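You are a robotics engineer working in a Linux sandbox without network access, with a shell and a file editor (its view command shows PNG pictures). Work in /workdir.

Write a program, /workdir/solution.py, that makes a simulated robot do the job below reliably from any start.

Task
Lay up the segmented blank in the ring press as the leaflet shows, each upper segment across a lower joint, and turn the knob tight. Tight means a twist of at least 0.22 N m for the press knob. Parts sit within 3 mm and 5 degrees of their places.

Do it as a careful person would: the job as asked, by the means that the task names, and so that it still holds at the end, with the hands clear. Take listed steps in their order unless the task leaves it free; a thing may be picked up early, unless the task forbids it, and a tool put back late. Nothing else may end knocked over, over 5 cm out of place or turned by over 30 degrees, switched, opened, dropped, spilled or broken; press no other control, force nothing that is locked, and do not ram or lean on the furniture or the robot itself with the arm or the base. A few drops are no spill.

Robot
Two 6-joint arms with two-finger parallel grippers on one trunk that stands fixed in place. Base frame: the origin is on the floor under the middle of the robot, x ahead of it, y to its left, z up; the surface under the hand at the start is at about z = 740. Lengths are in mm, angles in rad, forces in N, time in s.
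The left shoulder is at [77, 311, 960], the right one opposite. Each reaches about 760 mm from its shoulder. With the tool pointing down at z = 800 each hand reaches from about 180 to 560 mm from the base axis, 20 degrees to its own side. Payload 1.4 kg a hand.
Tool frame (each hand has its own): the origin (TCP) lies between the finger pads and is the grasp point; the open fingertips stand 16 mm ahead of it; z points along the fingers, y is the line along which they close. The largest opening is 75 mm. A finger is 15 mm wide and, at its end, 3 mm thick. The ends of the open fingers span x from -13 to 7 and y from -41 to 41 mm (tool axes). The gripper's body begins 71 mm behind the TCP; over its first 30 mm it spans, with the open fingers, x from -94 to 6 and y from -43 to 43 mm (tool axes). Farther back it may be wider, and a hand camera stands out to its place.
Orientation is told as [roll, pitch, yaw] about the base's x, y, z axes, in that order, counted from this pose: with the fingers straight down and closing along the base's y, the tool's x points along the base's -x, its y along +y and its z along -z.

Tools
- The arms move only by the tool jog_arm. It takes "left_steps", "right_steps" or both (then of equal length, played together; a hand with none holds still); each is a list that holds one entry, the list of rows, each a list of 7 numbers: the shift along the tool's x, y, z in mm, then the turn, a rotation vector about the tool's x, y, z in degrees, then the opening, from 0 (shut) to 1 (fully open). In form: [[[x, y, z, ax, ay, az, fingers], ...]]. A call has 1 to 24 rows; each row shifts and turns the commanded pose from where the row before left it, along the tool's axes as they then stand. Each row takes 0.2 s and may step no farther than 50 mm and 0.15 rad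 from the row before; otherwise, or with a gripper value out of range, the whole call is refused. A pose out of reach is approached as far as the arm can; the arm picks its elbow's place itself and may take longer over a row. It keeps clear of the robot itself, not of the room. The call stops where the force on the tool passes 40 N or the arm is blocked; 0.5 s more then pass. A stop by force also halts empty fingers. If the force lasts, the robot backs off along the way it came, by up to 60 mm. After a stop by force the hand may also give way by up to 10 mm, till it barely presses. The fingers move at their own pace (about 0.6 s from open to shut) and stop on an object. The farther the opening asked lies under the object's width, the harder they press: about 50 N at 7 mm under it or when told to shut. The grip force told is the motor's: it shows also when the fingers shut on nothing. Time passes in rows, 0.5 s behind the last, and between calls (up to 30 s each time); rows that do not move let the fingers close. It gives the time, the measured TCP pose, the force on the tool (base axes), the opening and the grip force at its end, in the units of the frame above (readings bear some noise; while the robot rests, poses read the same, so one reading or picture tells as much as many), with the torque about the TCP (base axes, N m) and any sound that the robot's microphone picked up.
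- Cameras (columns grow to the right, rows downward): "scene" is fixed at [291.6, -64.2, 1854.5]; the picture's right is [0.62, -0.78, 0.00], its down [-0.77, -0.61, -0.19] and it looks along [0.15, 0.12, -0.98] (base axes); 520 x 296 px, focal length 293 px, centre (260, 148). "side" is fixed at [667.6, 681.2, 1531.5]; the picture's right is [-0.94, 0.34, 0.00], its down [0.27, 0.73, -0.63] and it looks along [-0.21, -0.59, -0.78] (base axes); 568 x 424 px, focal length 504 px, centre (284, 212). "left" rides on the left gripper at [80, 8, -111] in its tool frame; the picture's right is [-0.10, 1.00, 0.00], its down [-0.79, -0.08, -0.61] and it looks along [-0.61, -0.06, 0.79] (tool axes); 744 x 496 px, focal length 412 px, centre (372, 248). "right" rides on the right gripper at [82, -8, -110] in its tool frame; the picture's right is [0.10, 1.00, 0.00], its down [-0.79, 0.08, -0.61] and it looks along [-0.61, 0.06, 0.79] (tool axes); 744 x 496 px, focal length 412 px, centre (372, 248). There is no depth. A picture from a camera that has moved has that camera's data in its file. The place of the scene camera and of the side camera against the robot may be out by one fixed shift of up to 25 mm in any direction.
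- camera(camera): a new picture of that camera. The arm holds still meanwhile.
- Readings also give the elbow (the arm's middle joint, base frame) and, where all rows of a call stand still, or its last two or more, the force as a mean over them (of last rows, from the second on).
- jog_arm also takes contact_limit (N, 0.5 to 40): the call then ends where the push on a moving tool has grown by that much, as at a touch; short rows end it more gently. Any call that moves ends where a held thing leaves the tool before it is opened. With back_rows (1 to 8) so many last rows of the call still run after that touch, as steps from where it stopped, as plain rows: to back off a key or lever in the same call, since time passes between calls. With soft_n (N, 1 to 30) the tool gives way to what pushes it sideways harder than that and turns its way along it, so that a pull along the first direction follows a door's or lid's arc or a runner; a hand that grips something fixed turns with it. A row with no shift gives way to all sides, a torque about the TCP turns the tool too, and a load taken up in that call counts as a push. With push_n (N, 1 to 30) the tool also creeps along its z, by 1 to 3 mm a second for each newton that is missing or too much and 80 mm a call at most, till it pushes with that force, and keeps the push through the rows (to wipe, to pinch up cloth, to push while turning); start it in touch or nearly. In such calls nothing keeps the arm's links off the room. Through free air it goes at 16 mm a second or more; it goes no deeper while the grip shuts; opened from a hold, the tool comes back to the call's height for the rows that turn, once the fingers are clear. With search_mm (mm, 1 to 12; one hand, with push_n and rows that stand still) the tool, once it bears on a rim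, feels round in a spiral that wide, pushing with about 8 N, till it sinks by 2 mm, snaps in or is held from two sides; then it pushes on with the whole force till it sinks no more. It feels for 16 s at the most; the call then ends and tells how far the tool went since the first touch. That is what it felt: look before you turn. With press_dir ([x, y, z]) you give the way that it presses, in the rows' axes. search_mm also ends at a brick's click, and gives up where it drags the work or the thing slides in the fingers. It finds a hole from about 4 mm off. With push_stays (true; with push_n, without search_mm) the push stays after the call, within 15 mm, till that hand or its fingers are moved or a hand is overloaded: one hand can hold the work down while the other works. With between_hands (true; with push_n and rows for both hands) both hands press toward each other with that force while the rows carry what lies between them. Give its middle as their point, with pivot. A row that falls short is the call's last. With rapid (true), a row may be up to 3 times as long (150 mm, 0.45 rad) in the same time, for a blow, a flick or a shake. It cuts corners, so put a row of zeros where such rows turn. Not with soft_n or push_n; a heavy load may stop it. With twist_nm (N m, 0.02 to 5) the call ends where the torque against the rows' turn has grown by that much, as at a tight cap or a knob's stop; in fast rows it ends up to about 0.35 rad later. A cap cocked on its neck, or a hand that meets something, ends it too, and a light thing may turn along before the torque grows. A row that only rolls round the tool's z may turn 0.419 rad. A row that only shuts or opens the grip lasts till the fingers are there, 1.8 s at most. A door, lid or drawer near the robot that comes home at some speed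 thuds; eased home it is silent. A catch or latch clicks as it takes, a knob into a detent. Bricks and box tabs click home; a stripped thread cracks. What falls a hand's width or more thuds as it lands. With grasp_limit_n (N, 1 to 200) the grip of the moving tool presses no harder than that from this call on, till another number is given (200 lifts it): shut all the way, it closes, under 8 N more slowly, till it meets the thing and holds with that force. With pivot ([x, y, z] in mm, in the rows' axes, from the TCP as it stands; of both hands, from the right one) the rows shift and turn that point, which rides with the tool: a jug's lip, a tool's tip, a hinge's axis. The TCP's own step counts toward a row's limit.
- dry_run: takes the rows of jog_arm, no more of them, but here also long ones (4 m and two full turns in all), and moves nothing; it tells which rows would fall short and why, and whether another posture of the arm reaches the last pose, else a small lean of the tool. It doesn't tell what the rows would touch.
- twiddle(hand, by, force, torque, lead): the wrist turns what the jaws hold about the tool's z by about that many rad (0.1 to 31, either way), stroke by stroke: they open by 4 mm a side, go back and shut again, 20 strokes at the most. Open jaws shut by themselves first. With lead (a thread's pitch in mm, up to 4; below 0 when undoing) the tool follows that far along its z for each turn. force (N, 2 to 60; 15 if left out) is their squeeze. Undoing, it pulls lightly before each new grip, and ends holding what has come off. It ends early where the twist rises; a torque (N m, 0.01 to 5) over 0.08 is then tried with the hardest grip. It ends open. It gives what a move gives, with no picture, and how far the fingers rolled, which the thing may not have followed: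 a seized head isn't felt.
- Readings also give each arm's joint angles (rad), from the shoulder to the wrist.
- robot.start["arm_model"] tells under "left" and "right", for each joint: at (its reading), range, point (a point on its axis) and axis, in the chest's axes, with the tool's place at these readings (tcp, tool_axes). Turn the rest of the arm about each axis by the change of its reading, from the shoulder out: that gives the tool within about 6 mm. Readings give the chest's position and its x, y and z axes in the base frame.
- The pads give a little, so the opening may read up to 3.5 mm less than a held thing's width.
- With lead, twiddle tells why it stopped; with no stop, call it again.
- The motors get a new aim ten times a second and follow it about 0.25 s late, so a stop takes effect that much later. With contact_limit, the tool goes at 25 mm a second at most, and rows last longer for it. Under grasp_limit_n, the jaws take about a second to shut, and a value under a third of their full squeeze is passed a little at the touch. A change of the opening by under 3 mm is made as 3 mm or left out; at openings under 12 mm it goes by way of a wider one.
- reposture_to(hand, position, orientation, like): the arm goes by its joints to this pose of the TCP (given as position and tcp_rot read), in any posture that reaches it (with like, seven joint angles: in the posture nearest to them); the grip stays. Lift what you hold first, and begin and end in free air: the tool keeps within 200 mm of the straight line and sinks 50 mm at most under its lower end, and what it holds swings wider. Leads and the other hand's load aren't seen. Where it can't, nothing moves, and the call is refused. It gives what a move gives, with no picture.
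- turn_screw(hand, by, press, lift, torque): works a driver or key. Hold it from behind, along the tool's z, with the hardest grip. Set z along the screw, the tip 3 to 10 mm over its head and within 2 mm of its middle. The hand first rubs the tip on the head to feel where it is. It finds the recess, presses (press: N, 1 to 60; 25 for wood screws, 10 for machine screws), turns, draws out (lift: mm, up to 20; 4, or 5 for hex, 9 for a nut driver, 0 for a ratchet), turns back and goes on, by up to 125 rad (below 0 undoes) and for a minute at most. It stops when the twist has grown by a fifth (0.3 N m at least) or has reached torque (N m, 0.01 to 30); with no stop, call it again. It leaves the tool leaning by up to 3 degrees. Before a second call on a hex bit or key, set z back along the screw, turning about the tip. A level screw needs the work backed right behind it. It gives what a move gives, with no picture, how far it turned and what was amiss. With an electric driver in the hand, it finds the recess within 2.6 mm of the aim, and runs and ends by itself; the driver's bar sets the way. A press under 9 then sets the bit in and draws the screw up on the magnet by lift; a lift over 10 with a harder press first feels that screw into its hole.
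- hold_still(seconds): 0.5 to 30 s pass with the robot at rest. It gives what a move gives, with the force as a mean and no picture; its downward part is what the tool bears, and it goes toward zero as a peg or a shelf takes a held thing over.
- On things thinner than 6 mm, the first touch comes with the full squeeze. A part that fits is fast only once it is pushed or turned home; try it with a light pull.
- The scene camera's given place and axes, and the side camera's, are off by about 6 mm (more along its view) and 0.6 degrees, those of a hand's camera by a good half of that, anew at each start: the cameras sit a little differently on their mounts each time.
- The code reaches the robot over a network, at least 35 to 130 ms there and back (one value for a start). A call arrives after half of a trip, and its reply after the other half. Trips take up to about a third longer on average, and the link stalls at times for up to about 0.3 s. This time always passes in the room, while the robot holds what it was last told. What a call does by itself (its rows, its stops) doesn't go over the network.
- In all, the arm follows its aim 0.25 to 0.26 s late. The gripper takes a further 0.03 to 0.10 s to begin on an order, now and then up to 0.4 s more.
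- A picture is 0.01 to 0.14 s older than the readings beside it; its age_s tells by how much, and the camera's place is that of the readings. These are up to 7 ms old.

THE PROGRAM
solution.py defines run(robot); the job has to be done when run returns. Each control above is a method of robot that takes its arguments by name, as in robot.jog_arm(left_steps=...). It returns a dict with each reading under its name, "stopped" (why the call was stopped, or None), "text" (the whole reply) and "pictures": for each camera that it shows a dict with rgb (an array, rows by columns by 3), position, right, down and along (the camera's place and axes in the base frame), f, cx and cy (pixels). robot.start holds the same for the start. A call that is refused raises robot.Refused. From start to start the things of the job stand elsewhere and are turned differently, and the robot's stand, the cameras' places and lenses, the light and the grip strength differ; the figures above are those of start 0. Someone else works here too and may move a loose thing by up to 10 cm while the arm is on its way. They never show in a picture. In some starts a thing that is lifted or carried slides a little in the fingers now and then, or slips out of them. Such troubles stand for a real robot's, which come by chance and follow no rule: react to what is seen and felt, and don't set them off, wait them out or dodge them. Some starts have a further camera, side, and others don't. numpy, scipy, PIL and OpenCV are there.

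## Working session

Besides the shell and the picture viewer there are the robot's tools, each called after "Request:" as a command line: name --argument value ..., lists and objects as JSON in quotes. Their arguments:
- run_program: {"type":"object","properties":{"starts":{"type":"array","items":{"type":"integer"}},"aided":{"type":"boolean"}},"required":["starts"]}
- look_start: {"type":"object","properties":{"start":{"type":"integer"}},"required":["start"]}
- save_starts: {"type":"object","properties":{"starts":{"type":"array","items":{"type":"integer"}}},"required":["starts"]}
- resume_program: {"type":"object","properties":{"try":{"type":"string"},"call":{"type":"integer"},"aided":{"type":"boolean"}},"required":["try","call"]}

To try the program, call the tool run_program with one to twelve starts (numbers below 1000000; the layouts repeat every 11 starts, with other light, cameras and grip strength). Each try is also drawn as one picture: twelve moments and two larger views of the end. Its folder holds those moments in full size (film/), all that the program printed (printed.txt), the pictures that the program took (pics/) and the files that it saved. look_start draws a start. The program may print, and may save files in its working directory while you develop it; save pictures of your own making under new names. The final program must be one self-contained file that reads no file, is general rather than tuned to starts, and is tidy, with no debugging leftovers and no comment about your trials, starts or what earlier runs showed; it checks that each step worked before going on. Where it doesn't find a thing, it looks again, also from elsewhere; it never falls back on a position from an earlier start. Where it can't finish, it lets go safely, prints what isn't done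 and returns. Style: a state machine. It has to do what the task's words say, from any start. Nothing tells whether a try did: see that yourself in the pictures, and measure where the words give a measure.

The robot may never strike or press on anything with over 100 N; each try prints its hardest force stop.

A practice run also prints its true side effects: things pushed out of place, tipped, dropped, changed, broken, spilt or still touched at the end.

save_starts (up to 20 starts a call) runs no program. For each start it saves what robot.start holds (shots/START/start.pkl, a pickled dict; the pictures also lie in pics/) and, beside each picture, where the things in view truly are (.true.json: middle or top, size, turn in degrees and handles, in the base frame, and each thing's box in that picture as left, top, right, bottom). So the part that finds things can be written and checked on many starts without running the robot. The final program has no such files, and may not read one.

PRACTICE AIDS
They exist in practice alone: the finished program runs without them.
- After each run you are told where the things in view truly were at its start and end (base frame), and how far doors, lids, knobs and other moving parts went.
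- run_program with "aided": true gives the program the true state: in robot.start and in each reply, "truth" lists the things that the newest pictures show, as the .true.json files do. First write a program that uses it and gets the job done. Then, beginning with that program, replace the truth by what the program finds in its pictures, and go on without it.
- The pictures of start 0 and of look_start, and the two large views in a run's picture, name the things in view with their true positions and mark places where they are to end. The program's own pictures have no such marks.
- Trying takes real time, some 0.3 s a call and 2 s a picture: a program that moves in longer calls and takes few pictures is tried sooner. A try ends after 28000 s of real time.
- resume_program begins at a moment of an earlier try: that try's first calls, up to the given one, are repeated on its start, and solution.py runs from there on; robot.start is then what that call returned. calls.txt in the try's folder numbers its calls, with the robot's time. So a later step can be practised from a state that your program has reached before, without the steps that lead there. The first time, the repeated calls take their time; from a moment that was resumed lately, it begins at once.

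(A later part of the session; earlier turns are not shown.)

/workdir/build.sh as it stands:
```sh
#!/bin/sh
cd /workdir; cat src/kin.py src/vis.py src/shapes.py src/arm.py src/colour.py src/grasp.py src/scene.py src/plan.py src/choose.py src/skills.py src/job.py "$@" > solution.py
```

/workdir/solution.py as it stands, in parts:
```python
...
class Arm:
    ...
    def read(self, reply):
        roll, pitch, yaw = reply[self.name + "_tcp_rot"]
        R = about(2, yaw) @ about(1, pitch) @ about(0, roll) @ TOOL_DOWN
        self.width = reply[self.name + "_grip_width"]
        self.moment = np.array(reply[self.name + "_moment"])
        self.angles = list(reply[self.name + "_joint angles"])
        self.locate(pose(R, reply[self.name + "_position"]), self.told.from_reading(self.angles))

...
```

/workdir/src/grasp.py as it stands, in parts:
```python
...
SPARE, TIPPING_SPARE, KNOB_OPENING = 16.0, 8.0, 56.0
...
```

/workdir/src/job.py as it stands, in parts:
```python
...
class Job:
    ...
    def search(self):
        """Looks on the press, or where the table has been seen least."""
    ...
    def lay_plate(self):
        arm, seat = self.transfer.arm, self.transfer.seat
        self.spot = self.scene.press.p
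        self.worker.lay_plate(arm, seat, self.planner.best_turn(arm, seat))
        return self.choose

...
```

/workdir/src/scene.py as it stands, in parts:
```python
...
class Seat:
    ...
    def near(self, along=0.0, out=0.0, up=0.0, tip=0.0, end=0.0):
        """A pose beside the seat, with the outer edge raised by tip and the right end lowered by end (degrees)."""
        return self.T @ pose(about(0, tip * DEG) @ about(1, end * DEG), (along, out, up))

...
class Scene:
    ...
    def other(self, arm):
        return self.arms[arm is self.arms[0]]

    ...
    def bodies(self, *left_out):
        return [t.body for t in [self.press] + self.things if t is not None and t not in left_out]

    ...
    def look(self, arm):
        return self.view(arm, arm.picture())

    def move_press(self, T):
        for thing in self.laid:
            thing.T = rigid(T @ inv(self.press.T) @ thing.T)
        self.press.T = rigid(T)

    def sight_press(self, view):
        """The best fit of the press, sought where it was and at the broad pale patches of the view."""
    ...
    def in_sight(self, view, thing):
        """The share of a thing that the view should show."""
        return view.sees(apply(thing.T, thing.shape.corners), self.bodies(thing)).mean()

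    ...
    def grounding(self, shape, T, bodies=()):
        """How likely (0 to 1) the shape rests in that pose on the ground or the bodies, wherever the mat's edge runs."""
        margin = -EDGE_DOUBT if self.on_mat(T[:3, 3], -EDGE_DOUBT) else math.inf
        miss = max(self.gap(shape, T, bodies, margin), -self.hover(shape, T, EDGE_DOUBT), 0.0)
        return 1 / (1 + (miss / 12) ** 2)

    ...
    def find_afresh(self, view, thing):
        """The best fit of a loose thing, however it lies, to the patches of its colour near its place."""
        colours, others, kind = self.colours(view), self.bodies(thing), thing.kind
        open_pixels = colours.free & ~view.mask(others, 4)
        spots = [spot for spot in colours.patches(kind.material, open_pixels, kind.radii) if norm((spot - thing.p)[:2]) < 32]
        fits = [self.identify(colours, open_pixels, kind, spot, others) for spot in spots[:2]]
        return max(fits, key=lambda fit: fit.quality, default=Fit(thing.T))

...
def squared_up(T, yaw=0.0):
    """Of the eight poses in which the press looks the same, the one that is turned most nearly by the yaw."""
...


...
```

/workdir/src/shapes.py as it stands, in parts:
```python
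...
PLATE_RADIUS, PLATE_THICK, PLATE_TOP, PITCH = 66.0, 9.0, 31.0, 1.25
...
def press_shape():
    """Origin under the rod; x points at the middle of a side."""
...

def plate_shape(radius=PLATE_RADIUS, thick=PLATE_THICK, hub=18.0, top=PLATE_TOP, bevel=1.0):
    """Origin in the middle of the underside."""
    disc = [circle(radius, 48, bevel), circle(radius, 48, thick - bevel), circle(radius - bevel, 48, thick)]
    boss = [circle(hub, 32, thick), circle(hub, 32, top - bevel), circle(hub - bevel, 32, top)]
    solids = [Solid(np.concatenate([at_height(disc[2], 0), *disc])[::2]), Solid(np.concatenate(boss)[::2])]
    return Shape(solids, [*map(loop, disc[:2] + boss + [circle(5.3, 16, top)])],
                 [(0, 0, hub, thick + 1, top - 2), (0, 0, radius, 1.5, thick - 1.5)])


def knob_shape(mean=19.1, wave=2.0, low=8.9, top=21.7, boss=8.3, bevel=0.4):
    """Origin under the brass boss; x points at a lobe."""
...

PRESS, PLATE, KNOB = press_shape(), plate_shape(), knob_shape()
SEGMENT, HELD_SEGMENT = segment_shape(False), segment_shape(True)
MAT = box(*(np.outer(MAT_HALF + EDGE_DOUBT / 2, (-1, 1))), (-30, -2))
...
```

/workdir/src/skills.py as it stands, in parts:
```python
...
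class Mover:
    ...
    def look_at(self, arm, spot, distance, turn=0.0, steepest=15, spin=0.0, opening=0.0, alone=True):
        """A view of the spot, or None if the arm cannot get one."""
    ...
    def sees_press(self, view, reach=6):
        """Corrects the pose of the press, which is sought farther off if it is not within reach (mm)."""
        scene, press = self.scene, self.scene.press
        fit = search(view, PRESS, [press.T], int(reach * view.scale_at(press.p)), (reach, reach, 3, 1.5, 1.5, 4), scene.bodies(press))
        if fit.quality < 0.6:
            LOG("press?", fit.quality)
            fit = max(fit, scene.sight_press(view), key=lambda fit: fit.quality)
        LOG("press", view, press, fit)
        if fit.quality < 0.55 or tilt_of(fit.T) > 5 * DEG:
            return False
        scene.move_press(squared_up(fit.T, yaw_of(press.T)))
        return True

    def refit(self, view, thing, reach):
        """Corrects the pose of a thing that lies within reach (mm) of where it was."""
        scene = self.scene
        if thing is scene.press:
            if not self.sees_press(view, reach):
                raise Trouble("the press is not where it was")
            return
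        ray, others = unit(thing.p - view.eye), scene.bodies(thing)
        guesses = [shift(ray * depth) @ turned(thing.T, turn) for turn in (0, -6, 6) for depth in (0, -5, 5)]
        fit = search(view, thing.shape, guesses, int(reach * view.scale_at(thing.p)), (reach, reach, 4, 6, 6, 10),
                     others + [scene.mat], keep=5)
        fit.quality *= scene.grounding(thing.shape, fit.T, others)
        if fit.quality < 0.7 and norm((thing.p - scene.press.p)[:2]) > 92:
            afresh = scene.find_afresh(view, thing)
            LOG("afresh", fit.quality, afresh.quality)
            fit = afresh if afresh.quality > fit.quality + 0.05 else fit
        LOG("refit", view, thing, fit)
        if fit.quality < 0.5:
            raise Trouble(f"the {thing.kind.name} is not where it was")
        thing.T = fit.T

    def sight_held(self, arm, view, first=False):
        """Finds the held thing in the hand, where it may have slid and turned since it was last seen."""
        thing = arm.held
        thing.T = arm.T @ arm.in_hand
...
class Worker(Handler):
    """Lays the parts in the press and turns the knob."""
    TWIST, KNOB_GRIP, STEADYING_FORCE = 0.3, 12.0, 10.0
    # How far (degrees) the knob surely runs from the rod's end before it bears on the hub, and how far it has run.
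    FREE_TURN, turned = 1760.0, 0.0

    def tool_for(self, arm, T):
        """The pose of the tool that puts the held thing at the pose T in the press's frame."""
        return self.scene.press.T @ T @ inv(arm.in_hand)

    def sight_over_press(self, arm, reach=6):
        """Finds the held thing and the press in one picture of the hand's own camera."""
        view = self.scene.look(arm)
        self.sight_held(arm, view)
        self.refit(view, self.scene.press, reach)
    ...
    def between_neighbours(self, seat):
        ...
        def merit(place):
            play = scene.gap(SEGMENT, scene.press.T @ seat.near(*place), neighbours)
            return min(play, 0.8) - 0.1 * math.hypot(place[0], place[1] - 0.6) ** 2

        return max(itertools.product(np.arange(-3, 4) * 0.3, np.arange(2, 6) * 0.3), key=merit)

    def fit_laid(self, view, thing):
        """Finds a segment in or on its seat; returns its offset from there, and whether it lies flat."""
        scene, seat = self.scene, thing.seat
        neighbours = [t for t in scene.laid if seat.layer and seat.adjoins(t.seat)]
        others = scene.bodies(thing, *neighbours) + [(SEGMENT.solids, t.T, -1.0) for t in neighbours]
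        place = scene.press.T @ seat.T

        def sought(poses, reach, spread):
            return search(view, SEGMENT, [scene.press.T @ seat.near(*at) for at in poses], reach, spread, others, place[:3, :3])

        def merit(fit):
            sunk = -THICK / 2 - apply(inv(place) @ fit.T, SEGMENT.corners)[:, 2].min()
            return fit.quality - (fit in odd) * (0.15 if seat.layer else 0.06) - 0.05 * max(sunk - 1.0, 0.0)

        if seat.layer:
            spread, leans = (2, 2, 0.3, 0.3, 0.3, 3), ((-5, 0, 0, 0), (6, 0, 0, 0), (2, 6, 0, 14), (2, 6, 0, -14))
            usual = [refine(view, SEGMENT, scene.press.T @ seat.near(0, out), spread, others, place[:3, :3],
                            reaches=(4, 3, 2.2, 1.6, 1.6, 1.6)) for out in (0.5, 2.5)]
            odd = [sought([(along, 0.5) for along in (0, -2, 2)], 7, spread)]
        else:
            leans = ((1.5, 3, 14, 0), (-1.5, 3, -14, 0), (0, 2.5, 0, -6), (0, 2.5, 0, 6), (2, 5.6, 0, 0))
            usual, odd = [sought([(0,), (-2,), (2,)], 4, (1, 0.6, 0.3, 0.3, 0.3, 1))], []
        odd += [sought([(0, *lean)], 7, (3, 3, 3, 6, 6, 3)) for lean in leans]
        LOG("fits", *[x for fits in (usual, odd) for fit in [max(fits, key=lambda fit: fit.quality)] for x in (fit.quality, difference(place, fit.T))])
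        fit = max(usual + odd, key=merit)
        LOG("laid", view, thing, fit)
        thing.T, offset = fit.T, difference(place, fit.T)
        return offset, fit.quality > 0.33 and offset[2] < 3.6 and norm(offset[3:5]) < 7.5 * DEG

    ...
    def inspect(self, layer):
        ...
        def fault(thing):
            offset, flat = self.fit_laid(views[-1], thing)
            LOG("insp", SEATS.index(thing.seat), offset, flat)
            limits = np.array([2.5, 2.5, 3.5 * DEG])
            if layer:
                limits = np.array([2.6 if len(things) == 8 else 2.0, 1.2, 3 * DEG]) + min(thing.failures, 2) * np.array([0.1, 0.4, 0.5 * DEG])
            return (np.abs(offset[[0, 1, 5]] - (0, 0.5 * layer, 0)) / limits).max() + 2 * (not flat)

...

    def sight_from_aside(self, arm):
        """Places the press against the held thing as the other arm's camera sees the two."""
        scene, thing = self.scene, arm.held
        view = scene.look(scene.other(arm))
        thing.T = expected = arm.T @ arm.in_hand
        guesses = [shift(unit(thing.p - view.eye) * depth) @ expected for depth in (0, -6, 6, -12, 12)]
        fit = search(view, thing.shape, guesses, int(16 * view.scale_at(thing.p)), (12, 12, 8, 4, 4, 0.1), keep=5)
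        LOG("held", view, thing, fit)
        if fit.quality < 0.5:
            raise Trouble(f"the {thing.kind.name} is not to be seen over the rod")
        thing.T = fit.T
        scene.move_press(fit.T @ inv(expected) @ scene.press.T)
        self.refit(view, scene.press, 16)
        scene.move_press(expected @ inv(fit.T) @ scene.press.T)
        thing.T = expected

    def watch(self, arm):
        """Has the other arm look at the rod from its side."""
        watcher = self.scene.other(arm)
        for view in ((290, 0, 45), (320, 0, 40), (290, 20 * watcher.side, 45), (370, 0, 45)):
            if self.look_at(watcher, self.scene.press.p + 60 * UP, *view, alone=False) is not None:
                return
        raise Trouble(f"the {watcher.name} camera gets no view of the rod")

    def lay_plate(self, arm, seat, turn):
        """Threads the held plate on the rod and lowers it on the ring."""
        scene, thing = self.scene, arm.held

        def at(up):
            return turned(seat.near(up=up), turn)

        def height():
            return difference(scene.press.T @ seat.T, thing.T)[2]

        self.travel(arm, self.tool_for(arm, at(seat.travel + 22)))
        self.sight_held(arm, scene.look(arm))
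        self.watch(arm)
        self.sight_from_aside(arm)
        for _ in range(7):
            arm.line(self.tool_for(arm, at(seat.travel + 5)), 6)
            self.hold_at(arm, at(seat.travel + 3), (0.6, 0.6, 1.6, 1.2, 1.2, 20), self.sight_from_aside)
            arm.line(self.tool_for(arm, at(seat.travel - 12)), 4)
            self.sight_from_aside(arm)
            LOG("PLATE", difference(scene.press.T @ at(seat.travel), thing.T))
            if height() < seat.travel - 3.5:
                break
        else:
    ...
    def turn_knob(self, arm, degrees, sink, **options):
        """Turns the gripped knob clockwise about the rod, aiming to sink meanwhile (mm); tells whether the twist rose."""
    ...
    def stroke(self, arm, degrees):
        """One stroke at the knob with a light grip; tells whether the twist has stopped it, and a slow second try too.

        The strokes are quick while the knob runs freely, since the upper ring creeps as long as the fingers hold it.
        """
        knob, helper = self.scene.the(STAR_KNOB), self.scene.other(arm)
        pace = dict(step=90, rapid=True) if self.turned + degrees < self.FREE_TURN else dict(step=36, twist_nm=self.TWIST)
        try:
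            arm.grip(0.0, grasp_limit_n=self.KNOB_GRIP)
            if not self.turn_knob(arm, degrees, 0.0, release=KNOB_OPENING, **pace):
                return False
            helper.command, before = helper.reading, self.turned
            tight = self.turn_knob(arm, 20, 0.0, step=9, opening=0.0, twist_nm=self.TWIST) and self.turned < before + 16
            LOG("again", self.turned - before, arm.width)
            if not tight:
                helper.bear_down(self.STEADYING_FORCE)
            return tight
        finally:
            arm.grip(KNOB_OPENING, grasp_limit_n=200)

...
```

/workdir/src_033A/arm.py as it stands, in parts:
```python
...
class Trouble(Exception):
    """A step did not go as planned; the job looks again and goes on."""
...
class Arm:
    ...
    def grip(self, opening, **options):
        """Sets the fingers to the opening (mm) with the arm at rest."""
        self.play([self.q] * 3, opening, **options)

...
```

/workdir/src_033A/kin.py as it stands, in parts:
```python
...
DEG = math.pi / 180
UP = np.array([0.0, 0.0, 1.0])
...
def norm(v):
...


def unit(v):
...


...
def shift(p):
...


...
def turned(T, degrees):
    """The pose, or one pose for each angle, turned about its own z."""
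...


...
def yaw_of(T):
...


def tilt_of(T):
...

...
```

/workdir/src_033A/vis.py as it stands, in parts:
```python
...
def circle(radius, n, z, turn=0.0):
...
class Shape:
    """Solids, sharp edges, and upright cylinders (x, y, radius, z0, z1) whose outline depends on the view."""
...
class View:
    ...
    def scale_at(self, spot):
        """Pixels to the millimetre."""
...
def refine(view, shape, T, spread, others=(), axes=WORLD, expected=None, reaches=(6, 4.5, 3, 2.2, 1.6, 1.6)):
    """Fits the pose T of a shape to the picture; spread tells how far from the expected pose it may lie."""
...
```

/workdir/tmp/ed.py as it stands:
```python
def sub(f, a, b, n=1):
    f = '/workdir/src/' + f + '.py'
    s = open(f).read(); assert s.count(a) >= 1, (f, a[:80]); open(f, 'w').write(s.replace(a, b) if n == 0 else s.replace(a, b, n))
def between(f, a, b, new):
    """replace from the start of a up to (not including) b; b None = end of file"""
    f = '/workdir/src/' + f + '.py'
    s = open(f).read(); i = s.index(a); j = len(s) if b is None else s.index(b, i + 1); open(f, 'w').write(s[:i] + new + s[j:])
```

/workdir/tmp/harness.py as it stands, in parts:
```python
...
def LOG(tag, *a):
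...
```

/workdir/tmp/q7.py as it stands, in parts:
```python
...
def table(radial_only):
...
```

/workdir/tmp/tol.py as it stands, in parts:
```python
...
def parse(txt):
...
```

```bash
cd /workdir/tmp && cat > e44.py <<'E'
from ed import *
sub('shapes','''def plate_shape(radius=PLATE_RADIUS, thick=PLATE_THICK, hub=18.0, top=PLATE_TOP, bevel=1.0):
    """Origin in the middle of the underside."""''','''def plate_shape(rim, radius=PLATE_RADIUS, thick=PLATE_THICK, hub=18.0, top=PLATE_TOP, bevel=1.0):
    """Origin in the middle of the underside. The rim hardly shows on a pale table."""''')
sub('shapes','''    return Shape(solids, [*map(loop, disc[:2] + boss + [circle(5.3, 16, top)])],
                 [(0, 0, hub, thick + 1, top - 2), (0, 0, radius, 1.5, thick - 1.5)])''','''    return Shape(solids, [*map(loop, disc[:2] * rim + boss + [circle(5.3, 16, top)])],
                 [(0, 0, hub, thick + 1, top - 2)] + [(0, 0, radius, 1.5, thick - 1.5)] * rim)''')
sub('shapes','''PRESS, PLATE, KNOB = press_shape(), plate_shape(), knob_shape()
''','''PRESS, KNOB = press_shape(), knob_shape()
PLATE, RIMLESS_PLATE = plate_shape(True), plate_shape(False)
''')
between('skills','''        fit = search(view, PRESS, [press.T], int(reach * view.scale_at(press.p))''','''        scene.move_press(squared_up(fit.T, yaw_of(press.T)))''','''        fit = search(view, PRESS, [press.T], int(reach * view.scale_at(press.p)), (reach, reach, 3, 1.5, 1.5, 4),
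                     scene.bodies(press))
        if fit.quality < 0.6:
            LOG("press?", fit.quality)
            afar = scene.sight_press(view)
            afar.quality -= 0.05
            fit = max(fit, afar, key=lambda fit: fit.quality * (tilt_of(fit.T) < 5 * DEG))
        LOG("press", view, press, fit)
        if fit.quality < 0.5 or tilt_of(fit.T) > 5 * DEG:
            return False
''')
between('skills','''        ray, others = unit(thing.p - view.eye), scene.bodies(thing)''','''        LOG("refit", view, thing, fit)''','''        ray, others = unit(thing.p - view.eye), scene.bodies(thing)
        guesses = [shift(ray * depth) @ turned(thing.T, turn) for turn in (0, -6, 6) for depth in (0, -5, 5)]

        def sought(shape, doubt=0.0):
            found = search(view, shape, guesses, int(reach * view.scale_at(thing.p)), (reach, reach, 4, 6, 6, 10),
                           others + [scene.mat], keep=5)
            found.quality = found.quality * scene.grounding(shape, found.T, others) - doubt
            return found

        fit = sought(thing.shape)
        if fit.quality < 0.7 and norm((thing.p - scene.press.p)[:2]) > 92:
            afresh = scene.find_afresh(view, thing)
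            LOG("afresh", fit.quality, afresh.quality)
            fit = afresh if afresh.quality > fit.quality + 0.05 else fit
        if fit.quality < 0.5 and thing.shape is PLATE:
            fit = sought(RIMLESS_PLATE, 0.07)
''')
# upper aim
sub('skills','''    TWIST, KNOB_GRIP, STEADYING_FORCE = 0.3, 12.0, 10.0
''','''    TWIST, KNOB_GRIP, STEADYING_FORCE = 0.3, 12.0, 10.0
    # Where an upper segment is aimed (mm along the ring and outwards from its seat): turning the knob drags
    # the ring a little clockwise, and the segments need some play between them.
    ALONG, OUT = -0.4, 0.3
''')
sub('skills','''            return min(play, 0.8) - 0.1 * math.hypot(place[0], place[1] - 0.6) ** 2

        return max(itertools.product(np.arange(-3, 4) * 0.3, np.arange(2, 6) * 0.3), key=merit)''','''            return min(play, 0.65) - 0.1 * math.hypot(place[0] - self.ALONG, place[1] - self.OUT) ** 2

        return max(itertools.product(self.ALONG + 0.3 * np.arange(-3, 4), self.OUT + 0.3 * np.arange(4)), key=merit)''')
sub('skills','''            usual = [refine(view, SEGMENT, scene.press.T @ seat.near(0, out), spread, others, place[:3, :3],
                            reaches=(4, 3, 2.2, 1.6, 1.6, 1.6)) for out in (0.5, 2.5)]
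            odd = [sought([(along, 0.5) for along in (0, -2, 2)], 7, spread)]''','''            usual = [refine(view, SEGMENT, scene.press.T @ seat.near(self.ALONG, self.OUT + out), spread, others, place[:3, :3],
                            reaches=(4, 3, 2.2, 1.6, 1.6, 1.6)) for out in (0, 2)]
            odd = [sought([(self.ALONG + along, self.OUT) for along in (0, -2, 2)], 7, spread)]''')
sub('skills','''            return (np.abs(offset[[0, 1, 5]] - (0, 0.5 * layer, 0)) / limits).max() + 2 * (not flat)''','''            return (np.abs(offset[[0, 1, 5]] - (self.ALONG * layer, self.OUT * layer, 0)) / limits).max() + 2 * (not flat)''')
# watch
between('skills','''    def watch(self, arm):''','''    def lay_plate(self, arm, seat, turn):''','''    def watch(self, arm):
        """Takes the other arm to where its camera sees both the held thing and the press."""
        scene, watcher, press = self.scene, self.scene.other(arm), self.scene.press.T
        for view in ((290, 0, 45), (320, 0, 40), (290, 20 * watcher.side, 45), (290, -25 * watcher.side, 45), (370, 0, 45)):
            view = self.look_at(watcher, scene.press.p + 60 * UP, *view, alone=False)
            if view is not None and scene.in_sight(view, arm.held) > 0.15:
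                with contextlib.suppress(Trouble):
                    return self.sight_from_aside(arm, view)
                scene.move_press(press)
        raise Trouble(f"the {watcher.name} camera gets no view of the rod")

''')
sub('skills','''    def sight_from_aside(self, arm):''','''    def sight_from_aside(self, arm, view=None):''')
sub('skills','''        view = scene.look(scene.other(arm))
        thing.T = expected = arm.T @ arm.in_hand''','''        view = view or scene.look(scene.other(arm))
        thing.T = expected = arm.T @ arm.in_hand''')
sub('skills','''        self.watch(arm)
        self.sight_from_aside(arm)
''','''        self.watch(arm)
''')
sub('skills','''        try:
            arm.grip(0.0, grasp_limit_n=self.KNOB_GRIP)
            if not self.turn_knob(arm, degrees, 0.0, release=KNOB_OPENING, **pace):
                return False
            helper.command, before = helper.reading, self.turned
            tight = self.turn_knob(arm, 20, 0.0, step=9, opening=0.0, twist_nm=self.TWIST) and self.turned < before + 16
''','''        end = self.turned + degrees
        try:
            arm.grip(0.0, grasp_limit_n=self.KNOB_GRIP)
            if not self.turn_knob(arm, degrees, 0.0, release=KNOB_OPENING, **pace):
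                return False
            helper.command, before = helper.reading, self.turned
            tight = (before < end - 15 and self.turn_knob(arm, 20, 0.0, step=9, opening=0.0, twist_nm=self.TWIST)
                     and self.turned < before + 16)
''')
E
python3 e44.py; cd ..; git diff --stat 2>/dev/null | tail -1; grep -n "def viewpoint" -A32 src/plan.py; grep -h "STROKES" runs/033_*/log.txt; grep -h -B3 -A2 "again" runs/033_start38/log.txt | cut -c1-150
```

```text
114:    def viewpoint(self, spot, distance, turn, steepest, spin, opening):
115-        """Joints with which the camera looks down on the spot from that far, or None; turn is off the arm's line."""
116-        arm = self.arm
117-        heading = math.degrees(math.atan2(*(spot - arm.kin.base)[1::-1])) + turn
118-        R = np.array([tool_pose((0, 0, 0), heading, slant - 27, spin) for slant in range(steepest, 76, 5)])
119-        aim = arm.mount[:3, 3] + distance * (arm.mount[:3, :3] @ unit((0, -0.12 if opening else -0.19, 1)))
120-        T = shift(spot) @ R @ shift(-aim)
121-        qs = arm.kin.inverse(T)
122-        fit = (arm.ease(qs) > 9) & (self.clearance(T, max(arm.width, opening)) > 14)
123-        return qs[fit.argmax()] if fit.any() else None
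[731 1235s] STROKES left 20 35 120
[886 1484s] STROKES left 20 35 120
[785 1199s] STROKES left 27 35 120
[723 1167s] STROKES right 39 90 120
[839 1428s] STROKES right 33 90 120
[908 1534s] STROKES left 33 30 120
[775 1245s] STROKES right 33 90 120
[777 1208s] STROKES left 33 30 120
[754 1222s] STROKES left 33 30 120
[979 1559s] STROKES left 33 25 120
[771 1304s] STROKES right 27 95 120
[832 1411s] TWIST the right arm stopped: stopped in row 24 (right hand): the torque grew by the amount asked; the commanded pose is now the measured o
[833 1413s] TROUBLE the right arm does not reach that far
[833 1413s] state recover
[835 1417s] state look_again
[839 1428s] press q0.90 s0.39 d[ 1.5 -3.   0.3 -0.6 -0.5 -0.4]
[839 1428s] state choose
--
[853 1459s] knob q0.57 s0.91 d[ 0.1  0.1  0.6  1.8 -0.8  1.2]
[856 1464s] TWIST the right arm stopped: stopped in row 3 (right hand): the torque grew by the amount asked; the commanded pose is now the measured on
[857 1467s] TWIST the right arm stopped: stopped in row 9 (right hand): the torque grew by the amount asked; the commanded pose is now the measured on
[857 1467s] again 7.60 36.00
[858 1468s] STROKE [   0.2    0.4   -0.2   -0.1   -0.1 -147.1] 3 1977 [ 0.3  0.7 -0.3] [515.4 -46.9] -0.10
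[861 1477s] TIGHT 1976.98
```

```bash
cd /workdir/tmp && cat > e45.py <<'E'
from ed import *
sub('skills','''        end = self.turned + degrees
''','''        room_to = self.turned + max(degrees - 15, 16)
''')
sub('skills','''(before < end - 15 and self''','''(before < room_to and self''')
E
python3 e45.py; cd ..; for r in runs/033_start{35,36,37,38,39,40,42,43,44,45}; do grep -A3 "state lay_plate" $r/log.txt | grep -E "held|press" | cut -c1-40 | tr '\n' '|'; echo; done; ./build.sh tmp/harness.py; cd tmp; (python3 lm.py 1 8 > lm1.txt 2>&1 &  python3 lm.py 3 19 > lm2.txt 2>&1; wait); tail -n 4 lm1.txt lm2.txt | cut -c1-200
```

```text
[685 1164s] held q0.73 s0.93 d[ 0.   0. |[689 1169s] held q0.76 s0.67 d[ 0.1  1.4|[689 1169s] press q0.90 s0.28 d[ 1.4 -0.|
[800 1334s] held q0.74 s0.94 d[-0.  -0. |[804 1340s] held q0.85 s0.07 d[-2.4  5.6|[804 1340s] press? 0.00|[845 1416s] held q0.74 s0.92 d[ 0.   0. |[849 1422s] held q0.80 s0.73 d[-3.3 -0.3|[849 1422s] press q0.89 s0.36 d[-0.8 -2.|
[728 1107s] held q0.76 s0.93 d[-0.1 -0. |[732 1112s] held q0.71 s0.57 d[-0.2  0.8|[732 1112s] press q0.81 s0.39 d[0.9 0.2 |
[670 1093s] held q0.75 s0.93 d[-0.  -0. |[674 1099s] held q0.60 s0.50 d[ 0.5 -1. |[674 1099s] press q0.81 s0.46 d[-0.6  0.|
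[851 1460s] held q0.72 s0.94 d[ 0.  0.  |[855 1464s] held q0.80 s0.66 d[-0.7  0.7|[855 1464s] press q0.86 s0.34 d[0.1 0.3 |
[727 1177s] held q0.75 s0.93 d[ 0.8 -0. |[731 1183s] held q0.73 s0.51 d[-0.6 -1.7|[731 1183s] press q0.79 s0.45 d[-0.7  0.|
[737 1150s] held q0.77 s0.93 d[-0.  -0. |[741 1155s] held q0.70 s0.50 d[-1.4 -0.3|[741 1155s] press q0.78 s0.42 d[0.6 0.9 |
[704 1151s] held q0.72 s0.93 d[-0.1 -0. |[708 1156s] held q0.78 s0.53 d[-0.8  0.4|[708 1156s] press q0.86 s0.43 d[-0.   0.|
[886 1412s] held q0.73 s0.95 d[-0.   0. |[890 1418s] held q0.71 s0.57 d[-1.6 -0.4|[890 1418s] press q0.74 s0.47 d[-1.6  1.|
[728 1240s] held q0.70 s0.88 d[-0.1  0. |[732 1245s] held q0.83 s0.48 d[-0.7 -2.9|[732 1245s] press q0.85 s0.50 d[-1.1  0.|
==> lm1.txt <==
mock 1 t 1010 calls 470 pics 186 cpu 20
mock 8 t 1128 calls 517 pics 201 cpu 27

==> lm2.txt <==
  File "/workdir/tmp/lm.py", line 11, in cal
    S=W.scene;off,P=pickle.load(open(f'/workdir/tmp/off{n}.pkl','rb'));S.press=g['Thing'](g['RING_PRESS'],P);S.given=S.home=P;K={k.name:k for k in g['PARTS']}
                                ~~~~^^^^^^^^^^^^^^^^^^^^^^^^^^^^^^^^^
FileNotFoundError: [Errno 2] No such file or directory: '/workdir/tmp/off19.pkl'
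```

```bash
cd /workdir && sed -i 's/scene.in_sight(view, arm.held) > 0.15/scene.in_sight(view, arm.held) > 0.25/' src/skills.py && ./build.sh tmp/harness.py && python3 -c "import ast;ast.parse(open('solution.py').read())" && python3 -m pyflakes solution.py 2>/dev/null | head; cp solution.py sol_044.py; cp -r src src_044B; cat tmp/lm2.txt | head -3
```

```text
mock 3 t 958 calls 452 pics 183 cpu 19
Traceback (most recent call last):
  File "/workdir/tmp/lm.py", line 48, in <module>
```

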